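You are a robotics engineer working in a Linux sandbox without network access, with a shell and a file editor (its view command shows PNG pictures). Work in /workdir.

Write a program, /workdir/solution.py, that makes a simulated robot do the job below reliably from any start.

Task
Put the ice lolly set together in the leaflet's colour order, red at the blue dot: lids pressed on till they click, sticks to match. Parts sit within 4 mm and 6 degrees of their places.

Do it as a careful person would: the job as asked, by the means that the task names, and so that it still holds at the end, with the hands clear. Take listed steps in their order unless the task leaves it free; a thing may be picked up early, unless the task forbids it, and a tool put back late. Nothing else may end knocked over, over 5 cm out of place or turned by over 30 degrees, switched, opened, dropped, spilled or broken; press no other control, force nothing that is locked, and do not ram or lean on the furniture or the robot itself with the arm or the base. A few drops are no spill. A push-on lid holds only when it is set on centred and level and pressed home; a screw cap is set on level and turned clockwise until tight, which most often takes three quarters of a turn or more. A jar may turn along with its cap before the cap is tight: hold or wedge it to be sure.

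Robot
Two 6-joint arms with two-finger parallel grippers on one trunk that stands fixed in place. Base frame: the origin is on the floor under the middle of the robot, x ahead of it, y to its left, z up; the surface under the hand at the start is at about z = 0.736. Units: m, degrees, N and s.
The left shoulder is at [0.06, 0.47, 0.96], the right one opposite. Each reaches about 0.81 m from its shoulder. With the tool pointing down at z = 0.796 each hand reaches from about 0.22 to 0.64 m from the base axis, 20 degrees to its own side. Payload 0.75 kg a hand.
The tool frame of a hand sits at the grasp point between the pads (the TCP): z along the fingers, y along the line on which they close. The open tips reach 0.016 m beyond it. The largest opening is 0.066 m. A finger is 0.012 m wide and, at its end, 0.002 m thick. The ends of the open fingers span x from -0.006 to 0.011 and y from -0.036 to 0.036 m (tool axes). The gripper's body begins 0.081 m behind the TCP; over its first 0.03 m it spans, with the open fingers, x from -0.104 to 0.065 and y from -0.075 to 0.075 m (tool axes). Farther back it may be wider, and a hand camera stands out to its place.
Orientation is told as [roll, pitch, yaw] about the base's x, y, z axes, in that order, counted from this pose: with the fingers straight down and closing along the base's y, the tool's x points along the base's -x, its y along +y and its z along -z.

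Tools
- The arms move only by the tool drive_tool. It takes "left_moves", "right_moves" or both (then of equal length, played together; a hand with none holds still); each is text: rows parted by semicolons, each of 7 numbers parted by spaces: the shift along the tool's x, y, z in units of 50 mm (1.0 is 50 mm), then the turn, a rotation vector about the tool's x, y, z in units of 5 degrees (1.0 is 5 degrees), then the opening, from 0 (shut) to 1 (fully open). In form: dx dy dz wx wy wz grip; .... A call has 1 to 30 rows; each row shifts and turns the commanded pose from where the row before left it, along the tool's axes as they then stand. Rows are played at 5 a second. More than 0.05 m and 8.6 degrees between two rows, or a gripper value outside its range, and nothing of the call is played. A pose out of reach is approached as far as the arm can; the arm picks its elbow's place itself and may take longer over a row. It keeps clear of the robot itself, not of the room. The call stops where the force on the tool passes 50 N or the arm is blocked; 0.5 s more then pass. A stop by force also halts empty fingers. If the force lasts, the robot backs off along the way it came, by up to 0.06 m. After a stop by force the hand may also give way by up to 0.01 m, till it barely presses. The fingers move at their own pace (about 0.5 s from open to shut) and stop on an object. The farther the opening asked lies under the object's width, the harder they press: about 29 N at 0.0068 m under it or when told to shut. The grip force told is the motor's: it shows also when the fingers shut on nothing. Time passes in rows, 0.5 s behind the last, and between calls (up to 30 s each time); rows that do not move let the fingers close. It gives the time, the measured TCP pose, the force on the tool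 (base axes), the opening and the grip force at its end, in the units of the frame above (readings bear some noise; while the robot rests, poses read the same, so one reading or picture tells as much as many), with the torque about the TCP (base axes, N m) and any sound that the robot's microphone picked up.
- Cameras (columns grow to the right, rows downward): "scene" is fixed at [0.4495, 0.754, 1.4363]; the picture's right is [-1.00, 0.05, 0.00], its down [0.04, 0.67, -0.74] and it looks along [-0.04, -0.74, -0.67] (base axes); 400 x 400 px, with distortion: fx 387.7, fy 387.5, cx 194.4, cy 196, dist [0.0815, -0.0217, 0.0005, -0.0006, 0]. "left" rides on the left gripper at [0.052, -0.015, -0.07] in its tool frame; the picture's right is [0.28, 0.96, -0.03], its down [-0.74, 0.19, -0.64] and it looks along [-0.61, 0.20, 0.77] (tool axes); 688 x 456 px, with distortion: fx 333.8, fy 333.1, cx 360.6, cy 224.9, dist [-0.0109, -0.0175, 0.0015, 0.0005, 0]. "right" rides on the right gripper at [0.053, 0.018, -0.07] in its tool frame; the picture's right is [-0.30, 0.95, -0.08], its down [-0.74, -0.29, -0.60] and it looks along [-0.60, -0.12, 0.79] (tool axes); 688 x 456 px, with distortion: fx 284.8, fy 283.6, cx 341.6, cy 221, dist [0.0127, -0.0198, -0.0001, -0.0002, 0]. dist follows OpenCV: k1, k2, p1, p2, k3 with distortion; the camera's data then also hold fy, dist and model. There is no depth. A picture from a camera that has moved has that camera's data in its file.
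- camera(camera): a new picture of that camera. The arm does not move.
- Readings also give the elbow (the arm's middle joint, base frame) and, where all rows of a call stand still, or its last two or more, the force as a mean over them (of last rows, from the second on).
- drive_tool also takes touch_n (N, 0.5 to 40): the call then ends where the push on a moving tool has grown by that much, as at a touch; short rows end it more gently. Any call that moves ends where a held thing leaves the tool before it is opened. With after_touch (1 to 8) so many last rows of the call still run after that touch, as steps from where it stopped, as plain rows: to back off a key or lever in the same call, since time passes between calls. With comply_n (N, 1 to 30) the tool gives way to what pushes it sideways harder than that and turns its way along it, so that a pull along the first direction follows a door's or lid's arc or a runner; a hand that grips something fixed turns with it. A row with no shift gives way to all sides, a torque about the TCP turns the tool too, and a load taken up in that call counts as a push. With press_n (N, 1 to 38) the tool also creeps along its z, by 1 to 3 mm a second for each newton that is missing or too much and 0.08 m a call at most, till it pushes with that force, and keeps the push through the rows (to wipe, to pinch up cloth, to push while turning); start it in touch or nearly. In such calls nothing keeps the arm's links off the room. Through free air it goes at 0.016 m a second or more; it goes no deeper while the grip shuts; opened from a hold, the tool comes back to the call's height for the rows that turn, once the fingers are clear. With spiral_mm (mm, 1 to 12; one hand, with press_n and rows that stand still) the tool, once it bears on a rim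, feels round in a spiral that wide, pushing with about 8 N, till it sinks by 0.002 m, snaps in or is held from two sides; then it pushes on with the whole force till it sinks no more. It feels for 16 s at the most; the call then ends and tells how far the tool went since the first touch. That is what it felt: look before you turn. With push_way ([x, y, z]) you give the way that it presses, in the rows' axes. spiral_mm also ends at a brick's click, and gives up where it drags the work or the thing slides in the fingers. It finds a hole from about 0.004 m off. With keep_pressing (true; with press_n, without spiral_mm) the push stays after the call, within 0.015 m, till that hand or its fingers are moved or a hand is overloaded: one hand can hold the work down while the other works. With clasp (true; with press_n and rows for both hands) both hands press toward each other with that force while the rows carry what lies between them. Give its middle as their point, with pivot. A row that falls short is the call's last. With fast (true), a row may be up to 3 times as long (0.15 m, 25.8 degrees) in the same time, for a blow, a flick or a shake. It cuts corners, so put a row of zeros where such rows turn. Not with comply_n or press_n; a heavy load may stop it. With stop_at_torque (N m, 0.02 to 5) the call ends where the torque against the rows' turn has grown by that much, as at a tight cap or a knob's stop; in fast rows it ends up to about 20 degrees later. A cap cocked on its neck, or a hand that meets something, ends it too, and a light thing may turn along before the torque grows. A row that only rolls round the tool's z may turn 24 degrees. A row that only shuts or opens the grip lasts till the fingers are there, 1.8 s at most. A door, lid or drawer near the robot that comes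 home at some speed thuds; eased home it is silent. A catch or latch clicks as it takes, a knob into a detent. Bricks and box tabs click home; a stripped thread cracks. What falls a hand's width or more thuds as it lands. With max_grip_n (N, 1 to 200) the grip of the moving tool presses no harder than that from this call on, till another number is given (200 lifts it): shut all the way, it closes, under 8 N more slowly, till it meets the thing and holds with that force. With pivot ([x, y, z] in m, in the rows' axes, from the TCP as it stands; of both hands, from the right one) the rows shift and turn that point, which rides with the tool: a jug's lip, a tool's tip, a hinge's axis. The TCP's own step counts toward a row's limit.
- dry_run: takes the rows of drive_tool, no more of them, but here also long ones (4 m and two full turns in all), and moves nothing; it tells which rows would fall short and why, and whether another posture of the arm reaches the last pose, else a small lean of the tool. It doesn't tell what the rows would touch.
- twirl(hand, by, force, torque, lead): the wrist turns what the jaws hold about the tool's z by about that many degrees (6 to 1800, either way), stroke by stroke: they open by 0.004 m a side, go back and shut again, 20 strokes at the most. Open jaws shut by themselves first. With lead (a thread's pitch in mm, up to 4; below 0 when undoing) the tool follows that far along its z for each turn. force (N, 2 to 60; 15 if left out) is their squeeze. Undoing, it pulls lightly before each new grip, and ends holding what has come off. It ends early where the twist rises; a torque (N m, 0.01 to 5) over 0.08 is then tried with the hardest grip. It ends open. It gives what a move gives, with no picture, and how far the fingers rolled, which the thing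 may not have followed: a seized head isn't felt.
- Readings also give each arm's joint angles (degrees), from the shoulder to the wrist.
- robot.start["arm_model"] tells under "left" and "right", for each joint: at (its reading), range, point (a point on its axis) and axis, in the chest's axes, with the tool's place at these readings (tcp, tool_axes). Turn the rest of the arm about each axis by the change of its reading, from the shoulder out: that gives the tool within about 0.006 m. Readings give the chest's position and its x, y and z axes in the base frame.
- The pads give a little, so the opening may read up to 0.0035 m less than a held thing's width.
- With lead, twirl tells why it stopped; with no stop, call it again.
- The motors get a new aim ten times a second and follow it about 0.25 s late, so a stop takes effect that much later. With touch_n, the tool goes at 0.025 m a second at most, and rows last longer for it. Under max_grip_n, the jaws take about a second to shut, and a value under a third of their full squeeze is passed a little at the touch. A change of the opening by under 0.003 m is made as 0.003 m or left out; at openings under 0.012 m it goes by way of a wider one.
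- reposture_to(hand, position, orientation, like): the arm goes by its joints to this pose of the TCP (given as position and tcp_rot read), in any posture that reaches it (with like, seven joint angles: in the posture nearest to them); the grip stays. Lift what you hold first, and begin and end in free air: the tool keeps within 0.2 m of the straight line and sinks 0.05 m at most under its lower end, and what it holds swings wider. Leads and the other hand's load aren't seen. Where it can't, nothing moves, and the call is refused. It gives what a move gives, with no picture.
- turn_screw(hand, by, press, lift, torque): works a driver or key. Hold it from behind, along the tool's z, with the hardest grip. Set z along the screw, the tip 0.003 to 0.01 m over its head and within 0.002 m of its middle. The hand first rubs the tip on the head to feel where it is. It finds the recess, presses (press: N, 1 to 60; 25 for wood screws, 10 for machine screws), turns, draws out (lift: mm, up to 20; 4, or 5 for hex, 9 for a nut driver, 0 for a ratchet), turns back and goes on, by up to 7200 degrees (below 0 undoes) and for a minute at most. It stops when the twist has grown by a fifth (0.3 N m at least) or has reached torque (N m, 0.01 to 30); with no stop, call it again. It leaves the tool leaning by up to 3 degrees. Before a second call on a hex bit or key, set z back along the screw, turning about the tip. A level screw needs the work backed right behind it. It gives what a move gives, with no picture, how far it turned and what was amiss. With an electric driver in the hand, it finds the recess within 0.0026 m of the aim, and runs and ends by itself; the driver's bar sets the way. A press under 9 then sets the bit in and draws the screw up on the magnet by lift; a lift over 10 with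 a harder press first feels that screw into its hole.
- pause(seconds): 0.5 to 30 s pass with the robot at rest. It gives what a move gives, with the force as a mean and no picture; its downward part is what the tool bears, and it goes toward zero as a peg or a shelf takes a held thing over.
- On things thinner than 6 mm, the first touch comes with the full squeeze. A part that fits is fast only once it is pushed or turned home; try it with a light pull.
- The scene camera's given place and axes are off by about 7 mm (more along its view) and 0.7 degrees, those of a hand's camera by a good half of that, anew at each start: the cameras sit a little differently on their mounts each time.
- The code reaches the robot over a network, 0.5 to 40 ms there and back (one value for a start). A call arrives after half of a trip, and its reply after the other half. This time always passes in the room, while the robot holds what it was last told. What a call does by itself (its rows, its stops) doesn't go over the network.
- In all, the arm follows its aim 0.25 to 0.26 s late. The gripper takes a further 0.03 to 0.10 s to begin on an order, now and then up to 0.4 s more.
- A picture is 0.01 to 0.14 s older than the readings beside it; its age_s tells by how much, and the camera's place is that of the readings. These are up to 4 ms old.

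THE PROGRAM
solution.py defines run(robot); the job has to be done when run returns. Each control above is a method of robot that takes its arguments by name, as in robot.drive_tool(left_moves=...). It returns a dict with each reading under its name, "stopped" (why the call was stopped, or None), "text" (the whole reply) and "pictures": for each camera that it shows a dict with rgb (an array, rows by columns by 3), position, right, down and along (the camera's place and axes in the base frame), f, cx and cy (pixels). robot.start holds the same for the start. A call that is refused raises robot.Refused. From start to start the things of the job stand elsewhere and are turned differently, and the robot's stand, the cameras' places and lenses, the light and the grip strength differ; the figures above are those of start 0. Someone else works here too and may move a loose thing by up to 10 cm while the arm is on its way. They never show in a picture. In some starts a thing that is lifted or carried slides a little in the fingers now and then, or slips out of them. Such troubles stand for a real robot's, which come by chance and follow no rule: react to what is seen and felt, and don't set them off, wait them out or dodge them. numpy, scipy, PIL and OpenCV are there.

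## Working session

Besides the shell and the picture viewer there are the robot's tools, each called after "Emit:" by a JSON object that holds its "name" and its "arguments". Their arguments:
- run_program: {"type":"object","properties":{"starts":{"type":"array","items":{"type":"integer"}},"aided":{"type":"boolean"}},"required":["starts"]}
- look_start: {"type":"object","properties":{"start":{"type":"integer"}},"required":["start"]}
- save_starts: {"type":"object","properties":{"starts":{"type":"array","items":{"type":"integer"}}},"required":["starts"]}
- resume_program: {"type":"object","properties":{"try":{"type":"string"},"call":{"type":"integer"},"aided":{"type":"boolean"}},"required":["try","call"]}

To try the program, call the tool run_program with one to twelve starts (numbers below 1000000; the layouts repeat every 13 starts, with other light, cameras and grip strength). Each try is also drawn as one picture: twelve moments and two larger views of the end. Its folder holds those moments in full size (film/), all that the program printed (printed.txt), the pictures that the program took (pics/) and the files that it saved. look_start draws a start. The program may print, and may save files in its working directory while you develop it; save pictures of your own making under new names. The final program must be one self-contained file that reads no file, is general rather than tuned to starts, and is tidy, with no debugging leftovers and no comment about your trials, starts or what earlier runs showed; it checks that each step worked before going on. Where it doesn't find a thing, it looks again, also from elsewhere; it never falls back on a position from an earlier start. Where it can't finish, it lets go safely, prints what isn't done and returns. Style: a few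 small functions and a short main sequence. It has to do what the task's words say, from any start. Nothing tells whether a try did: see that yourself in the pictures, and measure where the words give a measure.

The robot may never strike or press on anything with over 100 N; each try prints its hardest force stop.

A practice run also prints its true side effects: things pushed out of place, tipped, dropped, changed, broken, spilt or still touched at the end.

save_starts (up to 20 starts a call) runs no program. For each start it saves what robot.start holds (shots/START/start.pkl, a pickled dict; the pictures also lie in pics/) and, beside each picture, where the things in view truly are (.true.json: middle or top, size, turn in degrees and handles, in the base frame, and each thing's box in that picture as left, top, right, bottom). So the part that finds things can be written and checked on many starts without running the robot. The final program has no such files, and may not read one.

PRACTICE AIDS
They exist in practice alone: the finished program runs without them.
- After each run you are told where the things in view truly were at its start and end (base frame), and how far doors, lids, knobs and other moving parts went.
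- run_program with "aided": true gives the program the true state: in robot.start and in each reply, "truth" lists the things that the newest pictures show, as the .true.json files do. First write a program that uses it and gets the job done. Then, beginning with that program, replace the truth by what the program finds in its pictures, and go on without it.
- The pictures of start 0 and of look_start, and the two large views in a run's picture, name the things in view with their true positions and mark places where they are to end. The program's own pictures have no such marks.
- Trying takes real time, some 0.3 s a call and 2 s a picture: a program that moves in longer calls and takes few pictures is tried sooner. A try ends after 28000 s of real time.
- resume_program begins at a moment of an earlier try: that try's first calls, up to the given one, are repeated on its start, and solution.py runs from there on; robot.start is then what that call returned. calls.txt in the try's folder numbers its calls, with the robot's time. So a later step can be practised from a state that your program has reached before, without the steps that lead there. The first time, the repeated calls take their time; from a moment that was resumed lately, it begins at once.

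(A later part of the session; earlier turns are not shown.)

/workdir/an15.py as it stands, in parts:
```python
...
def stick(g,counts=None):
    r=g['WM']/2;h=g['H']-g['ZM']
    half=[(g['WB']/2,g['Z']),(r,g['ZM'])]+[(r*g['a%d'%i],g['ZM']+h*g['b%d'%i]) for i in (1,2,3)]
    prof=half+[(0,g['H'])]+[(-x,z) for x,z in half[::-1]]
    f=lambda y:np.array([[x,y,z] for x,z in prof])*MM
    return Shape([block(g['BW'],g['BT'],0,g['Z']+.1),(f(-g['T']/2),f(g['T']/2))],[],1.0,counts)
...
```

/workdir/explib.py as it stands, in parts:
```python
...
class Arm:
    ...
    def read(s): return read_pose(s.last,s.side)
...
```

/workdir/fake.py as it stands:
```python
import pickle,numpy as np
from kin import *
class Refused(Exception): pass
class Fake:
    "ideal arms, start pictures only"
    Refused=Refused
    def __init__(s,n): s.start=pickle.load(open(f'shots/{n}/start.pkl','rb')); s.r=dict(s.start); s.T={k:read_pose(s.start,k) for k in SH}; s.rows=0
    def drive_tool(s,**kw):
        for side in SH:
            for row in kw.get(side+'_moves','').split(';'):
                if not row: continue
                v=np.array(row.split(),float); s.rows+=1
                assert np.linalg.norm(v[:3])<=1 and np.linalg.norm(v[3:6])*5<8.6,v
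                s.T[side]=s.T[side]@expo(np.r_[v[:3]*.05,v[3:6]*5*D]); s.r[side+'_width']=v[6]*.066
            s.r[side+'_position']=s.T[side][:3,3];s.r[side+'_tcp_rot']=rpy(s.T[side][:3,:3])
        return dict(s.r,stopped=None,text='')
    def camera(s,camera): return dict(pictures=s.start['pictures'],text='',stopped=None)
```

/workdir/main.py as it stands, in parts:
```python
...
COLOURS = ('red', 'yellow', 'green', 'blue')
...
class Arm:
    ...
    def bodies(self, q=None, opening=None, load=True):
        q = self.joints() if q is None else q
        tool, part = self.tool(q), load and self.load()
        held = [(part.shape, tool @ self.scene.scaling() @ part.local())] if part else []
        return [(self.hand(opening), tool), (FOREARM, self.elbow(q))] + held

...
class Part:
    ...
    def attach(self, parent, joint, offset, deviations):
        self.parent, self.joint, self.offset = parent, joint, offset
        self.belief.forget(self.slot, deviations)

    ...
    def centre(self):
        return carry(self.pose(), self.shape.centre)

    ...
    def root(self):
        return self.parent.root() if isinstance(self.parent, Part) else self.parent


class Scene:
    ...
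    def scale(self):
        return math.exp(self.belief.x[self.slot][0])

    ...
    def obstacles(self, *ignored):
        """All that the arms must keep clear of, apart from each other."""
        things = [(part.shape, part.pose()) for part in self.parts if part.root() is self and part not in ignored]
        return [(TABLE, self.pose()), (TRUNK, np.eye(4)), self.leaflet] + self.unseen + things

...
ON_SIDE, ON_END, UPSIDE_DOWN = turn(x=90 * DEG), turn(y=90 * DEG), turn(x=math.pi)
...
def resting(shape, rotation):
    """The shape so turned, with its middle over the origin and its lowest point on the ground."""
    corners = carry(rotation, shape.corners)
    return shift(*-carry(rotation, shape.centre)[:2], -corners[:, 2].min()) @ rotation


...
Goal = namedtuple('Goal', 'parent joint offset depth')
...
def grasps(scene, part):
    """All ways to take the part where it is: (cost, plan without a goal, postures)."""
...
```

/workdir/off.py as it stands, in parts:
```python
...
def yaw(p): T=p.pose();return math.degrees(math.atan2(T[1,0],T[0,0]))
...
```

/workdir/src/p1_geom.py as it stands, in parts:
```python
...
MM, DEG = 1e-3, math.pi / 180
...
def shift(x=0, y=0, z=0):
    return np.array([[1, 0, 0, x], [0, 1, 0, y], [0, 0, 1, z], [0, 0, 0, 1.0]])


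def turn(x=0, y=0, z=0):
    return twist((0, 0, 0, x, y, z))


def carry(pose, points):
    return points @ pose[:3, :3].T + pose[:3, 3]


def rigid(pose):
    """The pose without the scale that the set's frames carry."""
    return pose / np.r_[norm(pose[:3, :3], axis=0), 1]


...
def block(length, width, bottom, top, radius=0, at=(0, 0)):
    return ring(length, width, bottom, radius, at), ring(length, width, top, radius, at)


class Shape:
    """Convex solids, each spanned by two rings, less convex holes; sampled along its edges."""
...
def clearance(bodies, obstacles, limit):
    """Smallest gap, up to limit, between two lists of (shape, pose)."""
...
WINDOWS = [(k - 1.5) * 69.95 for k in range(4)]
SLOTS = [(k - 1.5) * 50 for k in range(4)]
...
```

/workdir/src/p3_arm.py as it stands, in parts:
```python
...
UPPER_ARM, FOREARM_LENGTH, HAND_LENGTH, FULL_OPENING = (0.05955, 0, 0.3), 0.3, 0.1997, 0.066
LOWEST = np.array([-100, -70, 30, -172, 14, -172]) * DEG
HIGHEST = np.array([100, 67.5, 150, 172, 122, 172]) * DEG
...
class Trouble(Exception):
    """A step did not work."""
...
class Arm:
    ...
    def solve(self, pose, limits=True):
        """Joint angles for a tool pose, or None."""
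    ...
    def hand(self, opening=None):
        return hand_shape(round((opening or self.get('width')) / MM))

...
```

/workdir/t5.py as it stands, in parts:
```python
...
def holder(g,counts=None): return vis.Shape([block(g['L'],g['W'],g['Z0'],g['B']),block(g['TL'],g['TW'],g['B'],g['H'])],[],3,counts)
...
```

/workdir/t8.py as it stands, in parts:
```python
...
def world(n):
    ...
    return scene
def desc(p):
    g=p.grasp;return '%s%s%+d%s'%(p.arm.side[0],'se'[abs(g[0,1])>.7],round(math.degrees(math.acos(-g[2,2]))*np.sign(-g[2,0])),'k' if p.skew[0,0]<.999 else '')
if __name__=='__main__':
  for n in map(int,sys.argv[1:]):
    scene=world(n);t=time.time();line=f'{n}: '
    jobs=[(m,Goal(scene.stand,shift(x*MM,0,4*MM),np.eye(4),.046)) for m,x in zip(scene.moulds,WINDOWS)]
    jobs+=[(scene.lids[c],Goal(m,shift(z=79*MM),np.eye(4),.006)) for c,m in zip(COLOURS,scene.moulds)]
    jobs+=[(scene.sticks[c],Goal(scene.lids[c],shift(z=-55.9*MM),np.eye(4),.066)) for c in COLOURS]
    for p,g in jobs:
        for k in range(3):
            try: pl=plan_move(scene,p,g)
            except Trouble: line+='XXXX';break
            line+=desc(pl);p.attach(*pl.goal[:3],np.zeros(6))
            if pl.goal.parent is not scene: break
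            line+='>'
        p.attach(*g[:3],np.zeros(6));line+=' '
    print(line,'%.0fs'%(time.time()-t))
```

```bash
cd /workdir && sed -i "s/'se'\[abs(g\[0,1\])>.7\]/'se'[int(abs(g[0,1])>.7)]/" t8.py && (python3 t8.py 0 1 2 3 4 5 6 > tmp/a.txt & sleep 1; python3 t8.py 7 8 9 10 11 12 > tmp/b.txt; wait; cat tmp/a.txt tmp/b.txt)
```

```text
0: ls+0 ls+0 ls+0 ls+10 rs+50 le+10 rs+10 rs+30 le-10 le-30 le+40 ls+20  2s
1: le+10 ls+10 ls+30 ls+50 rs+0 rs+0 rs+0 rs-20 re+20 re+10 re+10 re+30  1s
2: le+10 le+0 le+0 le+0 rs+50 rs-30k rs+10 rs+0 le+40 XXXX le+30 XXXX  1s
3: ls-50 ls-30 ls+40 ls+40 rs-10 rs+0 rs+0 rs+0 rs-50 rs+30 le+30 rs+40  1s
4: XXXX ls+0 ls+10 ls+10 rs+50 rs-30 rs+10 rs-10 le+20 le-30 le+10 le-30  3s
5: rs+40 ls-30 le+20 ls+0 rs+10 rs+50k rs+0 rs-20 re-50 re-40 le-40 le+50  1s
6: ls+0 ls+0 ls+0 ls+0 rs+40k rs+40k rs+10 rs+0 ls+30 ls+40 ls+10 ls+20  2s
7: ls+0 ls+0 ls+0 ls+20 re+40 XXXX ls+30 XXXX le+50 ls+20 ls+10 ls+30  16s
8: ls+0 ls+0 ls+0 ls+20 re-30 re+30 rs+20 rs-20 le-40 re+50 le-30 XXXX  1s
9: ls-30 ls+10 ls+0 ls+0 rs+0 rs-20 rs+40 XXXX le+50 rs+30 le-30 le+40  9s
10: ls+0 ls+10 ls+30 ls+50 rs-10 re+20 rs-30 rs+0 le+40 re-40 re+60 XXXX  1s
11: ls+0 ls+0 le-50k le+20 ls+10 re+30 rs+10>re+30 re+30 le-20 le-50 le-10 le-30  2s
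12: le+0 ls+0 ls+0 ls+20 rs+10 re+20 rs-20 rs-30 le+30 le+40 le+10 ls+30  2s
```

```bash
cd /workdir && cat > t9.py <<'E'
from t8 import *
for n,kind,k in ((2,'stick',1),(2,'stick',3),(4,'mould',0),(7,'lid',1),(7,'lid',3),(8,'stick',3),(9,'lid',3),(10,'stick',3)):
    scene=world(n)
    jobs=[(m,Goal(scene.stand,shift(x*MM,0,4*MM),np.eye(4),.046)) for m,x in zip(scene.moulds,WINDOWS)]
    jobs+=[(scene.lids[c],Goal(m,shift(z=79*MM),np.eye(4),.006)) for c,m in zip(COLOURS,scene.moulds)]
    jobs+=[(scene.sticks[c],Goal(scene.lids[c],shift(z=-55.9*MM),np.eye(4),.066)) for c in COLOURS]
    i=['mould','lid','stick'].index(kind)*4+k
    for p,g in jobs[:i]: p.attach(*g[:3],np.zeros(6))
    p,g=jobs[i];o=list(grasps(scene,p));ob=scene.obstacles(p)[1:]
    def show(o,ob): return [(desc(pl),round(1000*min(clearance(pl.arm.bodies(q,pl.opening,False),ob,.01) for q in qs))) for c,pl,qs in sorted(o,key=lambda e:e[0])[:10]]
    print(n,p,p.centre(),round(yaw(p)),'pick',len(o),show(o,ob))
    p.attach(*g[:3],np.zeros(6));o=list(grasps(scene,p));print('    goal',p.centre(),round(yaw(p)),len(o),show(o,ob))
E
python3 t9.py
```

```text
2 yellow stick [0.62 0.04 0.81] 83 pick 12 [('le+50', 0), ('le-50', -17), ('le-60', -18), ('le+60', -7), ('le-70', -22), ('le+70', -13), ('le+50', 4), ('le-50', -11), ('le+60', -4), ('le-60', -18)]
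    goal [0.43 0.06 0.83] -154 102 [('le+0', 7), ('le+10', 5), ('ls+0', 7), ('ls+10', 5), ('ls+0', 7), ('ls-10', 6), ('ls-10', 6), ('le+20', 4), ('ls+10', 5), ('ls+20', 4)]
2 blue stick [ 0.61 -0.01  0.81] 83 pick 4 [('le-70', -5), ('le+60', 10), ('le+70', 7), ('le-60', -1)]
    goal [ 0.3  -0.    0.83] -154 142 [('le+0', 7), ('rs+0', 7), ('re+0', 7), ('le+10', 5), ('rs-10', 6), ('rs+10', 5), ('re-10', 6), ('re+10', 5), ('ls+0', 7), ('ls+0', 7)]
4 white mould [0.66 0.07 0.77] -87 pick 36 [('le+50k', -13), ('le-50k', -14), ('le-60k', -13), ('le+60k', -13), ('le+50k', -13), ('le-50k', -12), ('le+70k', -17), ('le-70k', -17), ('le-60k', -13), ('le+60k', -13)]
    goal [0.38 0.17 0.78] -89 116 [('le+0', 10), ('ls+0', 10), ('le-10', 10), ('ls-10', 10), ('le+10', 10), ('ls+10', 10), ('le-20', 10), ('ls-20', 10), ('ls+0', 10), ('le+0', 10)]
7 yellow lid [ 0.54 -0.1   0.74] -6 pick 76 [('rs-20', 10), ('re-20', 10), ('rs-30', 10), ('re-30', 10), ('rs+20', 10), ('rs+10', 10), ('rs-10', 10), ('re+20', 10), ('re-10', 10), ('re+10', 10)]
    goal [0.4  0.13 0.82] -39 46 [('ls+0', 10), ('ls-10', 10), ('ls+10', 10), ('le+0', 1), ('le+0', 1), ('le-10', 0), ('le-10', 0), ('le+10', 0), ('ls-20', 10), ('ls+20', 10)]
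7 blue lid [ 0.59 -0.23  0.74] 59 pick 90 [('rs+10', 10), ('rs-10', 10), ('re-10', 10), ('re-20', 10), ('re+10', 10), ('rs-20', 10), ('re-30', 10), ('rs+20', 10), ('rs-30', 10), ('rs+0', 10)]
    goal [0.5  0.04 0.82] -39 9 [('ls+20', 10), ('ls+10', 10), ('ls+30', 10), ('re+30', -2), ('re+40', -3), ('ls+40', 9), ('ls-30', 10), ('ls-40', -3), ('ls-70', -24)]
8 blue stick [0.59 0.01 0.81] -94 pick 12 [('le+50', 10), ('le-50', -7), ('le+60', 3), ('le-60', -20), ('le-70', -24), ('le+70', -9), ('le+50', 10), ('le-50', -2), ('le+60', 8), ('le-60', -15)]
    goal [ 0.43 -0.02  0.83] -47 48 [('re+10', 5), ('ls+20', 4), ('re+20', 4), ('ls+30', 3), ('re+30', 3), ('ls+40', 3), ('rs-30', 5), ('rs+30', 3), ('rs+20', 4), ('rs-20', 5)]
9 blue lid [ 0.47 -0.14  0.75] 164 pick 101 [('rs+0', -5), ('rs-10', -2), ('rs+10', -7), ('rs+0', -5), ('rs-10', -6), ('rs+10', -2), ('rs-20', -12), ('rs-20', 1), ('rs-30', -12), ('rs+20', -12)]
    goal [0.44 0.16 0.84] 92 44 [('ls+0', 10), ('ls-10', 10), ('ls+10', 10), ('ls-20', 10), ('ls+0', 10), ('ls-10', 10), ('ls+20', 10), ('ls+10', 10), ('ls-20', 10), ('ls+20', 10)]
10 blue stick [0.59 0.09 0.8 ] -91 pick 36 [('le+30', 10), ('le-30', 10), ('le+40', 10), ('le-40', 10), ('le+50', 10), ('le-50', 10), ('ls+40', 10), ('ls-40', 10), ('ls-50', 10), ('ls+50', 10)]
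    goal [ 0.41 -0.18  0.82] -82 108 [('re+0', 6), ('rs+0', 6), ('re-10', 5), ('re+10', 4), ('rs-10', 5), ('rs+10', 5), ('re-20', 5), ('rs+0', 6), ('rs-20', 5), ('rs-10', 5)]
```

```bash
cd /workdir && cat > src/p7_plan.py <<'E'


# ---------------------------------------------------------------- grasps

# For each kind: heights at which to hold it and its sizes there (mm), and how well it must be lined up (m).
Kind = namedtuple('Kind', 'holds sizes tolerance')
KINDS = {'mould': Kind((70, 78), (45.4, 25.4), 0.0007), 'lid': Kind((12,), (54, 34), 0.0004),
         'stick': Kind((88, 97), (22.8, 7.5), 0.0003)}
# Where a part is to go, and how deep it goes in there (m).
Goal = namedtuple('Goal', 'parent joint offset depth')
# The tool's pose in the part's frame, the part's width between the pads, and the opening to come with.
Grasp = namedtuple('Grasp', 'cost arm pose width opening')
BACK_OFF, LIFT, PAD = shift(z=-0.045), 0.04, shift(z=-0.007)


def goal_pose(goal):
    return rigid(goal.parent.pose() @ goal.joint @ goal.offset)


def lowest(arm, tool):
    return carry(tool, arm.hand(0.03).corners)[:, 2].min()


def effort(arm, tool, lift, opening, obstacles):
    """What it costs to bring the tool to a pose, along its fingers or from above; infinite if it cannot be done."""
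    postures, gap = [], 0.008
    for pose in (tool, shift(z=lift) @ tool, tool @ BACK_OFF):
        postures.append(arm.solve(pose))
        if postures[-1] is None or lowest(arm, pose) < arm.scene.pose()[2, 3] - 0.002:
            return np.inf
    for q in (*postures, (postures[0] + postures[1]) / 2, (postures[0] + postures[2]) / 2):
        gap = clearance(arm.bodies(q, opening, load=False), obstacles, gap)
        if gap < 0.002:
            return np.inf
    return max(map(strain, postures)) + 2 * (1 + tool[2, 2]) + 400 * (0.008 - gap)


def grasps(scene, part, pose, skews=(0,)):
    """All ways to take the part at this pose, the cheapest first."""
    kind, obstacles, found = KINDS[part.kind], scene.obstacles(part)[1:], []
    for arm, skew, quarter, lean, hold in itertools.product(scene.arms, skews, range(4), range(-172, 181, 8), kind.holds):
        tool = pose @ shift(z=hold * MM * scene.scale()) @ turn(z=(quarter * 90 + skew) * DEG) @ turn(y=(180 - lean) * DEG) @ PAD
        if tool[2, 2] < -0.3 and abs(tool[2, 1]) < 0.3 and not (skew and quarter % 2):
            across, width = np.roll(kind.sizes, quarter) * MM * scene.scale()
            width = width * math.cos(skew * DEG) + across * abs(math.sin(skew * DEG))
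            rise = max(0, scene.pose()[2, 3] + 0.002 - lowest(arm, tool))
            tool, extra = shift(z=rise) @ tool, abs(skew) / 10 + 200 * rise + (hold != kind.holds[0])
            for opening in (min(width + room, FULL_OPENING) for room in (0.018, 0.01) if rise < 0.011):
                cost = effort(arm, tool, LIFT, opening, obstacles) + extra + 150 * (width + 0.018 - opening)
                if cost < np.inf:
                    found.append(Grasp(cost, arm, inv(pose) @ tool, width, opening))
                    break
    return sorted(found, key=lambda grasp: grasp.cost)


def best_way(scene, part, options, goal):
    """The cheapest grasp that also brings the part to the goal, either way round: (cost, grasp, goal)."""
    best, obstacles = (np.inf, None, None), scene.obstacles(part)[1:]
    ends = [(end, goal_pose(end)) for end in (goal, goal._replace(offset=goal.offset @ turn(z=math.pi)))]
    for grasp, (end, pose) in itertools.product(options, ends):
        if grasp.cost < best[0]:
            cost = grasp.cost + effort(grasp.arm, pose @ grasp.pose, goal.depth + 0.015, grasp.width + 0.008, obstacles)
            best = (cost, grasp, end) if cost < best[0] else best
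    return best


def stopovers(scene, part):
    """Groups of free places where the part could be set down to be taken anew, the best group first."""
    obstacles, room = scene.obstacles(part)[1:], Shape([block(100, 100, 0, 100, 45)], step=10)
    places = [at for at in itertools.product(np.arange(0.26, 0.56, 0.05), np.arange(-0.3, 0.31, 0.06))
              if clearance([(room, shift(*at, scene.pose()[2, 3]))], obstacles, 0.01) >= 0.01]
    if part.kind == 'stick' and scene.holder.parent:
        slots = [Goal(scene.holder, shift(x * MM, 0, 8 * MM), np.eye(4), 0.03) for x in SLOTS]
        others = [stick.pose()[:3, 3] for stick in scene.sticks.values() if stick.root() is scene]
        yield [slot for slot in slots if all(norm(goal_pose(slot)[:3, 3] - foot) > 0.03 for foot in others)]
    for rotation in [ON_SIDE] if part.kind == 'stick' else [np.eye(4), ON_SIDE, ON_END]:
        yield [Goal(scene, shift(*np.divide(at, scene.scale())), turn(z=yaw * DEG) @ resting(part.shape, rotation), 0)
               for at in places for yaw in range(0, 180 if rotation[2, 2] > 0.5 else 360, 36)]


def plan_stopover(scene, part, options, goal):
    """A way to a stopover from which the goal is in reach: (cost, grasp, stopover)."""
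    onward, best = grasps(scene, part, goal_pose(goal))[:40], (np.inf, None, None)
    for group in stopovers(scene, part):
        for stop in group:
            later = best_way(scene, part, onward, stop)[0]
            if later < best[0]:
                cost, grasp, stop = best_way(scene, part, options, stop)
                best = (cost + later, grasp, stop) if cost + later < best[0] else best
        if best[1]:
            break
    return best


def plan_move(scene, part, goal, options=None):
    """A grasp and where to bring the part with it: to the goal if that can be done, else to a stopover."""
    pose = rigid(part.pose())
    options = options or grasps(scene, part, pose)
    if not options and part.parent is scene:
        options = grasps(scene, part, pose, (-45, -35, -25, -15, 15, 25, 35, 45))
    cost, grasp, end = best_way(scene, part, options, goal)
    if options and grasp is None:
        cost, grasp, end = plan_stopover(scene, part, options, goal)
    if grasp is None:
        raise Trouble(f'there is no way to bring the {part} to its place')
    return grasp, end
E
sed -i '/^import copy/d' src/p1_geom.py
sed -i 's/LOWEST = np.array(\[-100, -70, 30,/LOWEST = np.array([-100, -70, 27,/' src/p3_arm.py
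python3 - <<'E'
s=open('t8.py').read()
s=s[:s.index('def desc')]+'''def desc(p):
    g=p.pose;return '%s%s%+d%s'%(p.arm.side[0],'se'[int(abs(g[0,1])>.72)],round(math.degrees(math.acos(-g[2,2]))*np.sign(-g[2,0])),'k' if .1<abs(g[0,1])<.9 else '')
if __name__=='__main__':
  for n in map(int,sys.argv[1:]):
    scene=world(n);t=time.time();line=f'{n}: '
    J=[[(m,Goal(scene.stand,shift(x*MM,0,4*MM),np.eye(4),.046)) for m,x in zip(scene.moulds,WINDOWS)]]
    J+=[[(scene.lids[c],Goal(m,shift(z=79*MM),np.eye(4),.006)) for c,m in zip(COLOURS,scene.moulds)]]
    J+=[[(scene.sticks[c],Goal(scene.lids[c],shift(z=-55.9*MM),np.eye(4),.066)) for c in COLOURS]]
    for jobs in J:
      while jobs:
        costs=[best_way(scene,p,grasps(scene,p,rigid(p.pose())),g)[0] for p,g in jobs]
        i=int(np.argmax([c if c<np.inf else -1 for c in costs]));p,g=jobs.pop(i);line+=p.colour[0]+':'
        for k in range(3):
            try: gr,end=plan_move(scene,p,g)
            except Trouble: line+='XXXX';break
            line+=desc(gr);p.attach(*end[:3],np.zeros(6))
            if end.parent is g.parent: break
            line+='>H>' if end.parent is scene.holder else '>' if end.offset[2,2]>.5 else '>L>'
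        p.attach(*g[:3],np.zeros(6));line+='(%.0f) '%costs[i]
    print(line,'%.0fs'%(time.time()-t))
'''
open('t8.py','w').write(s)
E
(python3 t8.py 0 1 2 3 4 5 6 > tmp/a.txt & sleep 1; python3 t8.py 7 8 9 10 11 12 > tmp/b.txt; wait; cat tmp/a.txt tmp/b.txt)
```

```text
0: w:ls+12(0) w:ls+4(0) w:ls-4(0) w:ls-4(0) r:rs+52(3) y:le+12(5) b:rs+28(1) g:rs+12(0) g:le+44(3) b:ls+20(1) y:le-28(1) r:le+4(1)  14s
1: w:ls+52(4) w:ls+28(1) w:ls+12(0) w:ls+4(0) b:rs-20(1) g:rs-4(0) y:rs-4(0) r:rs-4(0) b:re+28(2) r:re+20(1) y:re+12(1) g:re+12(1)  11s
2: w:ls+4(0) w:le+4(0) w:le+4(0) w:le+4(0) r:rs+44(3) b:rs-4(0) g:rs+4(0) y:re+12>rs+28(inf) y:le+44(3) r:le+36(2) g:le+28(1) b:XXXX(inf)  16s
3: w:ls-44(2) w:ls+36(1) w:ls+36(1) w:ls-28(1) r:rs+4(0) y:rs-4(0) b:rs+4(0) g:rs-4(0) r:rs-52(5) b:rs+36(2) g:le-28(2) y:rs+20(2)  11s
4: w:ls+12(0) w:ls+12(0) w:ls-4(0) w:XXXX(inf) r:rs+44(3) y:rs-28(1) b:rs-12(1) g:rs+4(0) y:le+36(2) b:ls+28(2) r:le-20(1) g:le+12(1)  12s
5: w:rs-36(1) w:ls-28(1) w:le+20(1) w:ls-4(0) y:re-36(3) b:rs-12(0) r:rs+12(0) g:rs+4(0) r:re+52(4) b:le-44(3) g:le-36(2) y:re-36(2)  11s
6: w:le-4(0) w:ls-4(0) w:ls-4(0) w:ls-4(0) y:re+36(3) g:rs+4(0) b:rs-4(0) r:rs+4>ls+12(inf) y:ls+44(3) r:ls+28(2) b:ls+12(1) g:ls+4(1)  18s
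7: w:ls+12(0) w:ls-4(0) w:ls-4(0) w:ls-4(0) r:re-44(3) b:re+28(2) g:ls+28(2) y:rs-12>ls-4(inf) r:le+44(4) b:ls+28(2) y:ls+20(1) g:ls+12(1)  17s
8: w:ls+12(0) w:ls-4(0) w:ls-4(0) w:ls-4(0) y:re-36(3) r:re-20(4) g:rs+20(1) b:rs-20(1) y:re+44(3) r:le-36(2) g:le-28(1) b:le+52>H>ls+44(inf)  10s
9: w:ls-28(1) w:ls+12(0) w:ls+4(0) w:ls-4(0) g:rs-36(1) y:rs-20(1) r:rs+4(0) b:re+12>ls-4(inf) r:le+44(3) b:le+44(3) y:rs+28(2) g:le-20(1)  15s
10: w:ls+52(5) w:ls+28(1) w:ls+12(0) w:ls-4(0) y:re+20(2) g:rs-28(1) r:rs-12(0) b:rs-4(0) g:re+60(4) b:ls+52(4) r:le-44(2) y:re-36(2)  11s
11: w:ls-28(4) w:le+20(1) w:ls-4(0) w:ls-4(0) b:re+36(3) y:re+36(3) r:ls+12(0) g:rs+12>ls-4(inf) y:le-52(2) b:le-28(2) r:ls-20(1) g:le-12(1)  17s
12: w:ls+20(0) w:ls+4(0) w:ls-4(0) w:ls-4(0) y:re-28(2) b:rs-28(1) g:rs-12(1) r:rs+4(0) y:le+36(2) r:le+28(2) b:ls+20(2) g:le+4(1)  15s
```

```bash
cd /workdir && cat build.py sub.py && wc -l src/* && cat src/p1_geom.py src/p2_vision.py
```

```text
import glob,sys
main=''.join(open(f).read() for f in sorted(glob.glob('/workdir/src/p*.py')))
open('/workdir/main.py','w').write(main)
open('/workdir/solution.py','w').write(main+''.join(open('/workdir/src/%s.py'%n).read() for n in sys.argv[1:]))
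def sub(f,a,b):
    f='/workdir/src/'+f if '/' not in f else f
    s=open(f).read();assert s.count(a)==1,(f,s.count(a),a);open(f,'w').write(s.replace(a,b))
def between(f,a,b,new):
    f='/workdir/src/'+f;s=open(f).read();i=s.index(a);j=s.index(b,i+1) if b else len(s);open(f,'w').write(s[:i]+new+s[j:])
   17 src/dev.py
    9 src/exp_survey.py
  169 src/p1_geom.py
  203 src/p2_vision.py
  180 src/p3_arm.py
  101 src/p4_scene.py
   81 src/p5_paths.py
  147 src/p6_find.py
  106 src/p7_plan.py
 1013 total
"""Assemble the ice lolly set: moulds into the stand, lids onto the moulds, sticks through the lids.

The hand cameras fit edge models to the things. One Kalman filter holds the things' poses and the
errors of both arms. Grasps, views and paths are searched against these models.
"""
import contextlib
import functools
import itertools
import math
import re
from collections import namedtuple

import cv2
import numpy as np
from numpy.linalg import inv, norm
from scipy.spatial.transform import Rotation

MM, DEG = 1e-3, math.pi / 180
RNG = np.random.default_rng(0)


# ---------------------------------------------------------------- poses

def twist(v):
    """Pose from a shift and a rotation vector."""
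    pose = np.eye(4)
    pose[:3, :3], pose[:3, 3] = cv2.Rodrigues(np.array(v[3:], float))[0], v[:3]
    return pose


def untwist(pose):
    return np.r_[pose[:3, 3], Rotation.from_matrix(pose[:3, :3]).as_rotvec()]


def shift(x=0, y=0, z=0):
    return np.array([[1, 0, 0, x], [0, 1, 0, y], [0, 0, 1, z], [0, 0, 0, 1.0]])


def turn(x=0, y=0, z=0):
    return twist((0, 0, 0, x, y, z))


def carry(pose, points):
    return points @ pose[:3, :3].T + pose[:3, 3]


def rigid(pose):
    """The pose without the scale that the set's frames carry."""
    return pose / np.r_[norm(pose[:3, :3], axis=0), 1]


def unscaled(pose):
    """A scaled pose in a camera's frame as the rigid one that gives the same picture."""
    return np.vstack([pose[:3] / norm(pose[:3, 0]), pose[3]])


def spread(*values):
    """Standard deviations of a pose: three in mm, then three in degrees."""
    return np.array(values) * np.repeat([MM, DEG], 3)


# ---------------------------------------------------------------- shapes

def ring(length, width, z, radius=0, at=(0, 0)):
    """Corners of a level rectangle, from mm to m."""
    corners = []
    for quarter, signs in enumerate([(1, 1), (-1, 1), (-1, -1), (1, -1)]):
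        centre = np.add(at, np.multiply(signs, (length / 2 - radius, width / 2 - radius)))
        for angle in (np.linspace(0, 90, 4 if radius else 1) + 90 * quarter) * DEG:
            corners.append([*(centre + radius * np.array([math.cos(angle), math.sin(angle)])), z])
    return np.array(corners) * MM


def block(length, width, bottom, top, radius=0, at=(0, 0)):
    return ring(length, width, bottom, radius, at), ring(length, width, top, radius, at)


class Shape:
    """Convex solids, each spanned by two rings, less convex holes; sampled along its edges."""

    def __init__(self, solids, holes=(), step=2.0):
        pieces = [*solids, *holes]
        faces = 2 + max(len(low) for low, _ in pieces)
        planes, lines = [], []
        for low, high in pieces:
            cap = np.cross(low[1] - low[0], low[2] - low[1])
            normals = np.vstack([np.cross(np.roll(low, -1, 0) - low, high - low), cap, cap])
            points = np.vstack([low, low[0], high[0]])
            outward = np.sign(((points - (low + high).mean(0) / 2) * normals).sum(1))
            normals *= (outward / norm(normals, axis=1))[:, None]
            planes.append(np.resize(np.c_[normals, (normals * points).sum(1)], (faces, 4)))
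            lines += [*zip(low, np.roll(low, -1, 0)), *zip(high, np.roll(high, -1, 0)), *zip(low, high)]
        self.normals, self.offsets = np.array(planes)[..., :3], np.array(planes)[..., 3]
        self.solids, self.corners = len(solids), np.vstack([np.vstack(solid) for solid in solids])
        self.low, self.high = self.corners.min(0), self.corners.max(0)
        self.centre, self.radius = (self.low + self.high) / 2, norm(self.high - self.low) / 2
        starts, ends = np.swapaxes(lines, 0, 1)
        lengths = norm(ends - starts, axis=1)
        counts = np.round(lengths / (step * MM)).astype(int)
        self.edge = np.repeat(np.arange(len(lines)), counts)
        along = np.concatenate([(np.arange(count) + 0.5) / max(count, 1) for count in counts])
        self.points = starts[self.edge] + (ends - starts)[self.edge] * along[:, None]
        self.tangents = ((ends - starts) / lengths[:, None])[self.edge]

    def cast(self, pose, rays):
        """Depth and surface normal at which rays from the origin first meet the shape at pose."""
        back = inv(pose)
        slope = self.normals @ (back[:3, :3] @ rays.T) + 1e-12
        reach = (self.offsets - self.normals @ back[:3, 3])[..., None] / slope
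        ahead, behind = np.where(slope < 0, reach, -np.inf), np.where(slope > 0, reach, np.inf)
        enter, leave = ahead.max(1), behind.min(1)
        solid = np.arange(len(enter))[:, None] < self.solids
        depth = np.where(solid, enter, leave)
        inside = (depth[:, None] + 1e-7 > enter) & (depth[:, None] + 1e-7 < leave)
        real = inside[:, :self.solids].any(1) & ~inside[:, self.solids:].any(1) & (enter < leave) & (depth > 0)
        piece, ray = np.where(real, depth, np.inf).argmin(0), np.arange(len(rays))
        face = np.where(solid, ahead.argmax(1), behind.argmin(1))[piece, ray]
        normals = self.normals[piece, face] * np.where(solid[piece], 1, -1)
        return np.where(real[piece, ray], depth[piece, ray], np.inf), normals @ rigid(pose)[:3, :3].T

    def distance(self, points, limit):
        """How near the points come to the solids, up to limit."""
        points = points[((points > self.low - limit) & (points < self.high + limit)).all(1)]
        heights = self.normals[:self.solids] @ points.T - self.offsets[:self.solids, :, None]
        return heights.max(1).min(initial=limit)


def clearance(bodies, obstacles, limit):
    """Smallest gap, up to limit, between two lists of (shape, pose)."""
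    for (shape, pose), (other, other_pose) in itertools.product(bodies, obstacles):
        between = inv(pose) @ other_pose
        if norm(carry(between, other.centre) - shape.centre) < shape.radius + 1.1 * other.radius + limit:
            limit = shape.distance(carry(between, other.points), limit)
            limit = other.distance(carry(inv(between), shape.points), limit)
    return limit


def stick_face(y):
    half = [(10.9, 66), (11.65, 97), (10.7, 102.8), (8.15, 105.7), (4.1, 107.6)]
    return np.array([(x, y, z) for x, z in half + [(-x, z) for x, z in half[::-1]]]) * MM


@functools.lru_cache
def hand_shape(opening):
    """Fingers, rail, brackets and wrist in the tool frame, for an opening in whole mm."""
    sections = [(13, 2.5, 16), (50, 24, -41), (62, 28, -66), (56, 40, -82)]
    solids = [block(52, 132, -106, -81, at=(4, 0)), block(86, 48, -140, -85, at=(-63, 0)),
              block(46, 60, -104, -78, at=(43, 0)), block(60, 72, -230, -104)]
    for side in (1, -1):
        rings = [ring(wide, thick, z, at=(2, side * (opening + thick) / 2)) for wide, thick, z in sections]
        solids += zip(rings[1:], rings)
    return Shape(solids, step=6)


WINDOWS = [(k - 1.5) * 69.95 for k in range(4)]
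SLOTS = [(k - 1.5) * 50 for k in range(4)]
SHAPES = {
    'stand': Shape([block(292, 80, 3.9, 4), block(291.6, 50.1, 44.6, 50.1)]
                   + [block(6, 50.1, 4, 44.6, at=(x, 0)) for x in (-142.8, 142.8)],
                   [block(45.2, 25.2, 44.5, 50.101, at=(x, 0)) for x in WINDOWS], step=4),
    'holder': Shape([block(200, 60, 1, 8), block(200, 28, 8, 38)], step=4),
    'mould': Shape([(ring(42, 22, 0, 3), ring(46, 26, 85, 3.8))], [(ring(36, 16, 3), ring(40, 20, 85.001))]),
    'lid': Shape([block(54, 34, 6, 17), block(38.5, 18.6, 0, 6.1)],
                 [block(48.2, 28, 10.1, 17.001), block(12.7, 4.45, -0.001, 10.101)], step=1.5),
    'stick': Shape([block(11.8, 3.2, 0, 66.1), (stick_face(-3.75), stick_face(3.75))], step=1.5),
}
FOREARM = Shape([block(70, 70, -30, 300)], step=20)
TRUNK = Shape([block(400, 1100, 0, 860, at=(-30, 0))], step=40)
TABLE = Shape([block(3000, 3000, -300, 0)], step=3000)


# ---------------------------------------------------------------- pictures

CHANNELS = {'red': (1, -0.5, -0.5), 'yellow': (0.5, 0.5, -1), 'green': (-0.5, 1, -0.5), 'blue': (-0.7, -0.3, 1),
            'wood': (0.9, 0.1, -1)}
HUES = {'red': (0, 18, 0.45), 'yellow': (50, 13, 0.35), 'green': (122, 35, 0.4), 'blue': (215, 25, 0.45),
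        'wood': (31, 11, 0.3)}
COLOURS = ('red', 'yellow', 'green', 'blue')
Edges = namedtuple('Edges', 'pixels normals motion lines sizes rim worth')
Fit = namedtuple('Fit', 'move information quality count')


def camera_pose(picture):
    pose = shift(*picture['position'])
    pose[:3, :3] = Rotation.from_matrix(np.array([picture['right'], picture['down'], picture['along']]).T).as_matrix()
    return pose


def sample(image, pixels):
    pixels = pixels.astype(np.float32)
    return cv2.remap(image, pixels[..., 0], pixels[..., 1], cv2.INTER_LINEAR, borderMode=cv2.BORDER_REPLICATE)


class View:
    """A white-balanced picture with its lens, the camera's pose and how both arms stood."""

    def __init__(self, picture, arm):
        self.arm, self.pose, self.read = arm, arm.camera(), arm.read
        self.hand, self.other_arm = arm.hand(), arm.other.bodies(load=False)
        self.focal = np.array([picture['f'], picture.get('fy', picture['f'])])
        self.middle = np.array([picture['cx'], picture['cy']])
        self.lens = picture.get('dist', np.zeros(5))
        rgb = picture['rgb'].astype(np.float32)
        patches = cv2.resize(rgb, None, fx=0.2, fy=0.2, interpolation=cv2.INTER_AREA).reshape(-1, 3)
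        grey = patches[(patches.min(1) > 0.6 * patches.max(1)) & (patches.min(1) > 20) & (patches.max(1) < 250)]
        self.rgb = rgb * np.float32(grey.mean() / grey.mean(0)) if len(grey) else rgb
        self.size = np.array(rgb.shape[1::-1])
        self.masks = {}

    def project(self, points):
        """Pixels of points in the camera's frame, and which of them lie in the picture."""
        x, y = np.moveaxis(points[..., :2] / np.maximum(points[..., 2:], 1e-3), -1, 0)
        (k1, k2, p1, p2, k3), r = self.lens, np.minimum(x * x + y * y, 3)
        gain = 1 + r * (k1 + r * (k2 + r * k3))
        bent = np.stack([x * gain + 2 * p1 * x * y + p2 * (r + 2 * x * x),
                         y * gain + 2 * p2 * x * y + p1 * (r + 2 * y * y)], -1)
        pixels = bent * self.focal + self.middle
        return pixels, (points[..., 2] > 0.02) & (pixels > 4).all(-1) & (pixels < self.size - 5).all(-1)

    def open_sky(self):
        """One where the camera's own hand is not in the way, else zero."""
        pixels = np.moveaxis(np.mgrid[4:self.size[1]:8, 4:self.size[0]:8][::-1], 0, -1)
        rays = np.c_[(pixels.reshape(-1, 2) - self.middle) / self.focal, np.ones(pixels[..., 0].size)]
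        free = np.isinf(self.hand.cast(inv(self.arm.mount()), rays)[0]).reshape(pixels.shape[:2])
        return cv2.resize(free.astype(np.float32), tuple(self.size))

    def lookup(self, image, points):
        """An image's values at a grid of points of the room, and how far each point is in sight."""
        pixels, inside = self.project(carry(inv(self.pose), points))
        return sample(image, pixels), inside * sample(self.open_sky, pixels)

    def channels(self, colour):
        """Two images: one for a thing's creases, and one that is bright within its outline."""
        if colour == 'white':
            return [self.rgb.min(2)] * 2
        return [self.rgb.mean(2) * 1.5, self.rgb @ np.float32(CHANNELS[colour])]

    def mask(self, colour):
        """One where the picture has the colour, else zero."""
        if colour not in self.masks:
            hue, saturation, value = cv2.split(cv2.cvtColor(cv2.GaussianBlur(self.rgb, (0, 0), 0.7), cv2.COLOR_RGB2HSV))
            if colour == 'white':
                mask = (saturation < 0.3) & (value > 1.45 * np.percentile(value[:self.size[1] // 2], 35))
            else:
                middle, width, least = HUES[colour]
                mask = (abs((hue - middle + 180) % 360 - 180) < width) & (saturation > least) & (value > 35)
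            self.masks[colour] = mask.astype(np.float32)
        return self.masks[colour]


def first_hit(bodies, rays):
    """Depth at which each ray from the origin meets any of the bodies."""
    depth = np.full(len(rays), np.inf)
    for shape, pose in bodies:
        near = norm(np.cross(rays, carry(pose, shape.centre)), axis=1) < 1.1 * shape.radius * norm(rays, axis=1)
        if near.any():
            depth[near] = np.minimum(depth[near], shape.cast(pose, rays[near])[0])
    return depth


def outline(view, part, pose, alike, others):
    """The edges that a part at pose (camera frame) must show; normals point to the darker side."""
    shape = part.shape
    points = carry(pose, shape.points)
    across, far = np.cross(points, shape.tangents @ rigid(pose)[:3, :3].T), norm(points, axis=1)
    index = np.flatnonzero(view.project(points)[1] & (norm(across, axis=1) > 0.25 * far))
    points, across, slack = points[index], across[index], 1.5 * MM / far[index]
    across *= (far[index] / norm(across, axis=1) / view.focal[0])[:, None]
    (one, one_normal), (two, two_normal) = (shape.cast(pose, points + k * across) for k in (0.05, -0.05))
    rim = np.isinf(one) != np.isinf(two)
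    light = [np.where(np.isinf(depth), -9, normal @ view.pose[2, :3] - 0.1 * (depth > other + slack))
             for depth, normal, other in ((one, one_normal, two), (two, two_normal, one))]
    ridge = ((one_normal * two_normal).sum(1) < 0.5) & (((one_normal - two_normal) * across).sum(1) > 0)
    crease = (ridge | (one > two + 2 * slack) | (two > one + 2 * slack)) & (np.maximum(*light) > 0.5)
    keep = rim | (crease & (abs(np.minimum(one, two) - 1) < slack) & (part.kind != 'stick'))
    across *= np.where(light[0] > light[1], -1, 1)[:, None]
    worth = np.where(np.maximum(*light) > 0.5 if part.kind == 'mould' else rim, 1, 0.35)
    index, points, across, rim, worth, slack = (values[keep] for values in (index, points, across, rim, worth, slack))
    outer, inner = (first_hit(alike + others, points + k * across) for k in (2, -2))
    keep = (np.minimum(outer, inner) > 1 - 2 * slack) & ~(rim & np.isfinite(first_hit(alike, points + 2 * across)))
    index, points, across, rim, worth = (values[keep] for values in (index, points, across, rim, worth))
    pixels = view.project(points)[0]
    normals = view.project(points + across)[0] - pixels
    normals /= norm(normals, axis=1, keepdims=True)
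    sizes = view.focal[0] / points[:, 2]
    pull = np.dstack([np.tile(np.eye(2), (len(index), 1, 1)), -points[:, :2] / points[:, 2:]]) @ pose[:3, :3]
    motion = np.dstack([pull, np.cross(shape.points[index, None], pull)]) * sizes[:, None, None]
    return Edges(pixels, normals, motion, shape.edge[index], sizes, rim, worth)


def contrasts(images, edges, reach):
    """Fall in brightness across each edge sample, every half pixel within reach, relative to a clear edge."""
    offsets = np.arange(-reach - 1.5, reach + 1.6, 0.5)
    lines = edges.pixels[:, None] + offsets[:, None] * edges.normals[:, None]
    along = (edges.normals[:, ::-1] * (1, -1))[:, None]
    creases, rims = (sum(sample(image, lines + k * along) for k in (-1.2, 0, 1.2)) / 3 for image in images)
    profile = np.where(edges.rim[:, None], rims, creases)
    fall = cv2.filter2D(profile, -1, np.float32([[1, 2, 2, 0, -2, -2, -1]]) / 5)[:, 3:-3]
    return fall / max(7.0, 0.2 * np.percentile(fall.max(1), 80))


def edge_distances(image, bins):
    """For each of so many directions: how far every pixel lies from an edge that darkens that way."""
    soft = cv2.GaussianBlur(image, (0, 0), 0.7)
    dx, dy = cv2.Sobel(soft, -1, 1, 0), cv2.Sobel(soft, -1, 0, 1)
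    floor = max(22.0, 0.2 * np.percentile(np.hypot(dx, dy), 99))
    rows, columns = np.nonzero(cv2.Canny(np.int16(dx), np.int16(dy), 0.8 * floor, floor, L2gradient=True))
    angles, maps = np.arctan2(-dy[rows, columns], -dx[rows, columns]), np.ones((bins, *image.shape), np.uint8)
    for k, blank in enumerate(maps):
        blank[rows, columns] = np.cos(angles - 2 * math.pi * k / bins) < 0.88
    return np.array([cv2.distanceTransform(blank, cv2.DIST_L2, 3) for blank in maps]).clip(0, 100)


def coarse_move(images, edges, move, covariance):
    """The move within the covariance that lays most samples on edges, by a narrowing random search."""
    some, root = RNG.permutation(len(edges.lines))[:100], np.linalg.cholesky(covariance)
    motion, pixels = edges.motion[some] @ root, edges.pixels[some]
    reach = min(3 * norm(motion, axis=2).max() + 5, 100)
    low, high = np.int32(np.maximum(pixels.min(0) - reach, 0)), np.int32(pixels.max(0) + reach)
    maps = np.vstack([edge_distances(image[low[1]:high[1], low[0]:high[0]], 12) for image in images])
    bins = np.rint(np.arctan2(*edges.normals[some].T[::-1]) * 6 / math.pi).astype(int) % 12 + 12 * edges.rim[some]
    pixels = pixels - low - edges.motion[some] @ move
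    mean, cloud, weights = np.linalg.solve(root, move), np.eye(6), edges.worth[some]
    for count in (2000, 1000) + (500,) * 8:
        scatter = np.linalg.cholesky(cloud)
        blur = max(1, 0.3 * norm(motion @ scatter, axis=(1, 2)).mean())
        trials = np.vstack([mean, mean + RNG.standard_normal((count, 6)) @ scatter.T])
        at = np.rint(pixels + np.tensordot(trials, motion, (1, 2))).astype(int).clip(0, np.array(maps.shape[:0:-1]) - 1)
        hits = 1 / (1 + (maps[bins, at[..., 1], at[..., 0]] / blur) ** 2) @ weights / weights.sum()
        best = trials[np.argsort(0.003 * (trials ** 2).sum(1) - hits)[:25]]
        mean, cloud = best[0], np.cov(best.T) + 0.05 * cloud
        if blur == 1:
            break
    return root @ mean


def fine_fit(images, edges, move, covariance, reach):
    """Robust least squares on the nearest edges. Blur may fatten the thing; each line has a small error of its own."""
    fall = contrasts(images, edges, reach + 1)
    offsets = np.arange(-reach - 0.5, reach + 0.6, 0.5)
    peak = (fall[:, 1:-1] >= fall[:, :-2]) & (fall[:, 1:-1] > fall[:, 2:])
    score = peak * np.sqrt(np.maximum(fall[:, 1:-1], 0)) * np.exp(-(offsets / reach) ** 2)
    rows, at = np.arange(len(fall)), score.argmax(1)
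    before, top, after = (fall[rows, at + k] for k in range(3))
    found = offsets[at] + 0.25 * (before - after) / np.minimum(before - 2 * top + after, -1e-6)
    trust = peak[rows, at] * np.clip(1.5 * top - 0.5, 0, 1)
    noise = 0.3 ** 2 + np.bincount(edges.lines)[edges.lines] * (0.15 ** 2 + (0.07 * MM * edges.sizes) ** 2)
    slopes = np.c_[np.einsum('ij,ijk->ik', edges.normals, edges.motion), np.ones(len(rows))]
    wanted = found + slopes[:, :6] @ move
    prior = np.pad(inv(covariance), (0, 1)) + np.diag([0] * 6 + [0.4 ** -2])
    move, tolerance = np.r_[move, 0], 0.7 + 0.15 * MM * edges.sizes
    for width in (reach, reach / 2, 1, 1, 1):
        weights = trust / noise / (1 + ((wanted - slopes @ move) / (width * tolerance)) ** 2) ** 2
        information = slopes.T @ (slopes * weights[:, None]) + prior
        move = np.linalg.solve(information, slopes.T @ (weights * wanted))
    quality = np.average(trust * (abs(wanted - slopes @ move) < 1.2 * tolerance), weights=edges.worth)
    return Fit(move[:6], inv(inv(information)[:6, :6]), quality, len(rows))


def match(view, part, pose, covariance, bodies):
    """Fit the part's edges near pose (camera frame). None where too little of it is in view."""
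    images, fit, move = view.channels(part.colour), None, np.zeros(6)
    for reach in (0, 3, 2):
        edges = outline(view, part, pose @ twist(move), *bodies)
        if edges.worth.sum() < 25:
            return None
        if reach:
            fit = fine_fit(images, edges, move, covariance, reach)
        move = fit.move if reach else coarse_move(images, edges, move, covariance)
    tint = sample(view.mask(part.colour), (edges.pixels - edges.normals)[None]).mean()
    return fit._replace(quality=fit.quality * min(1, 3 * tint))
```

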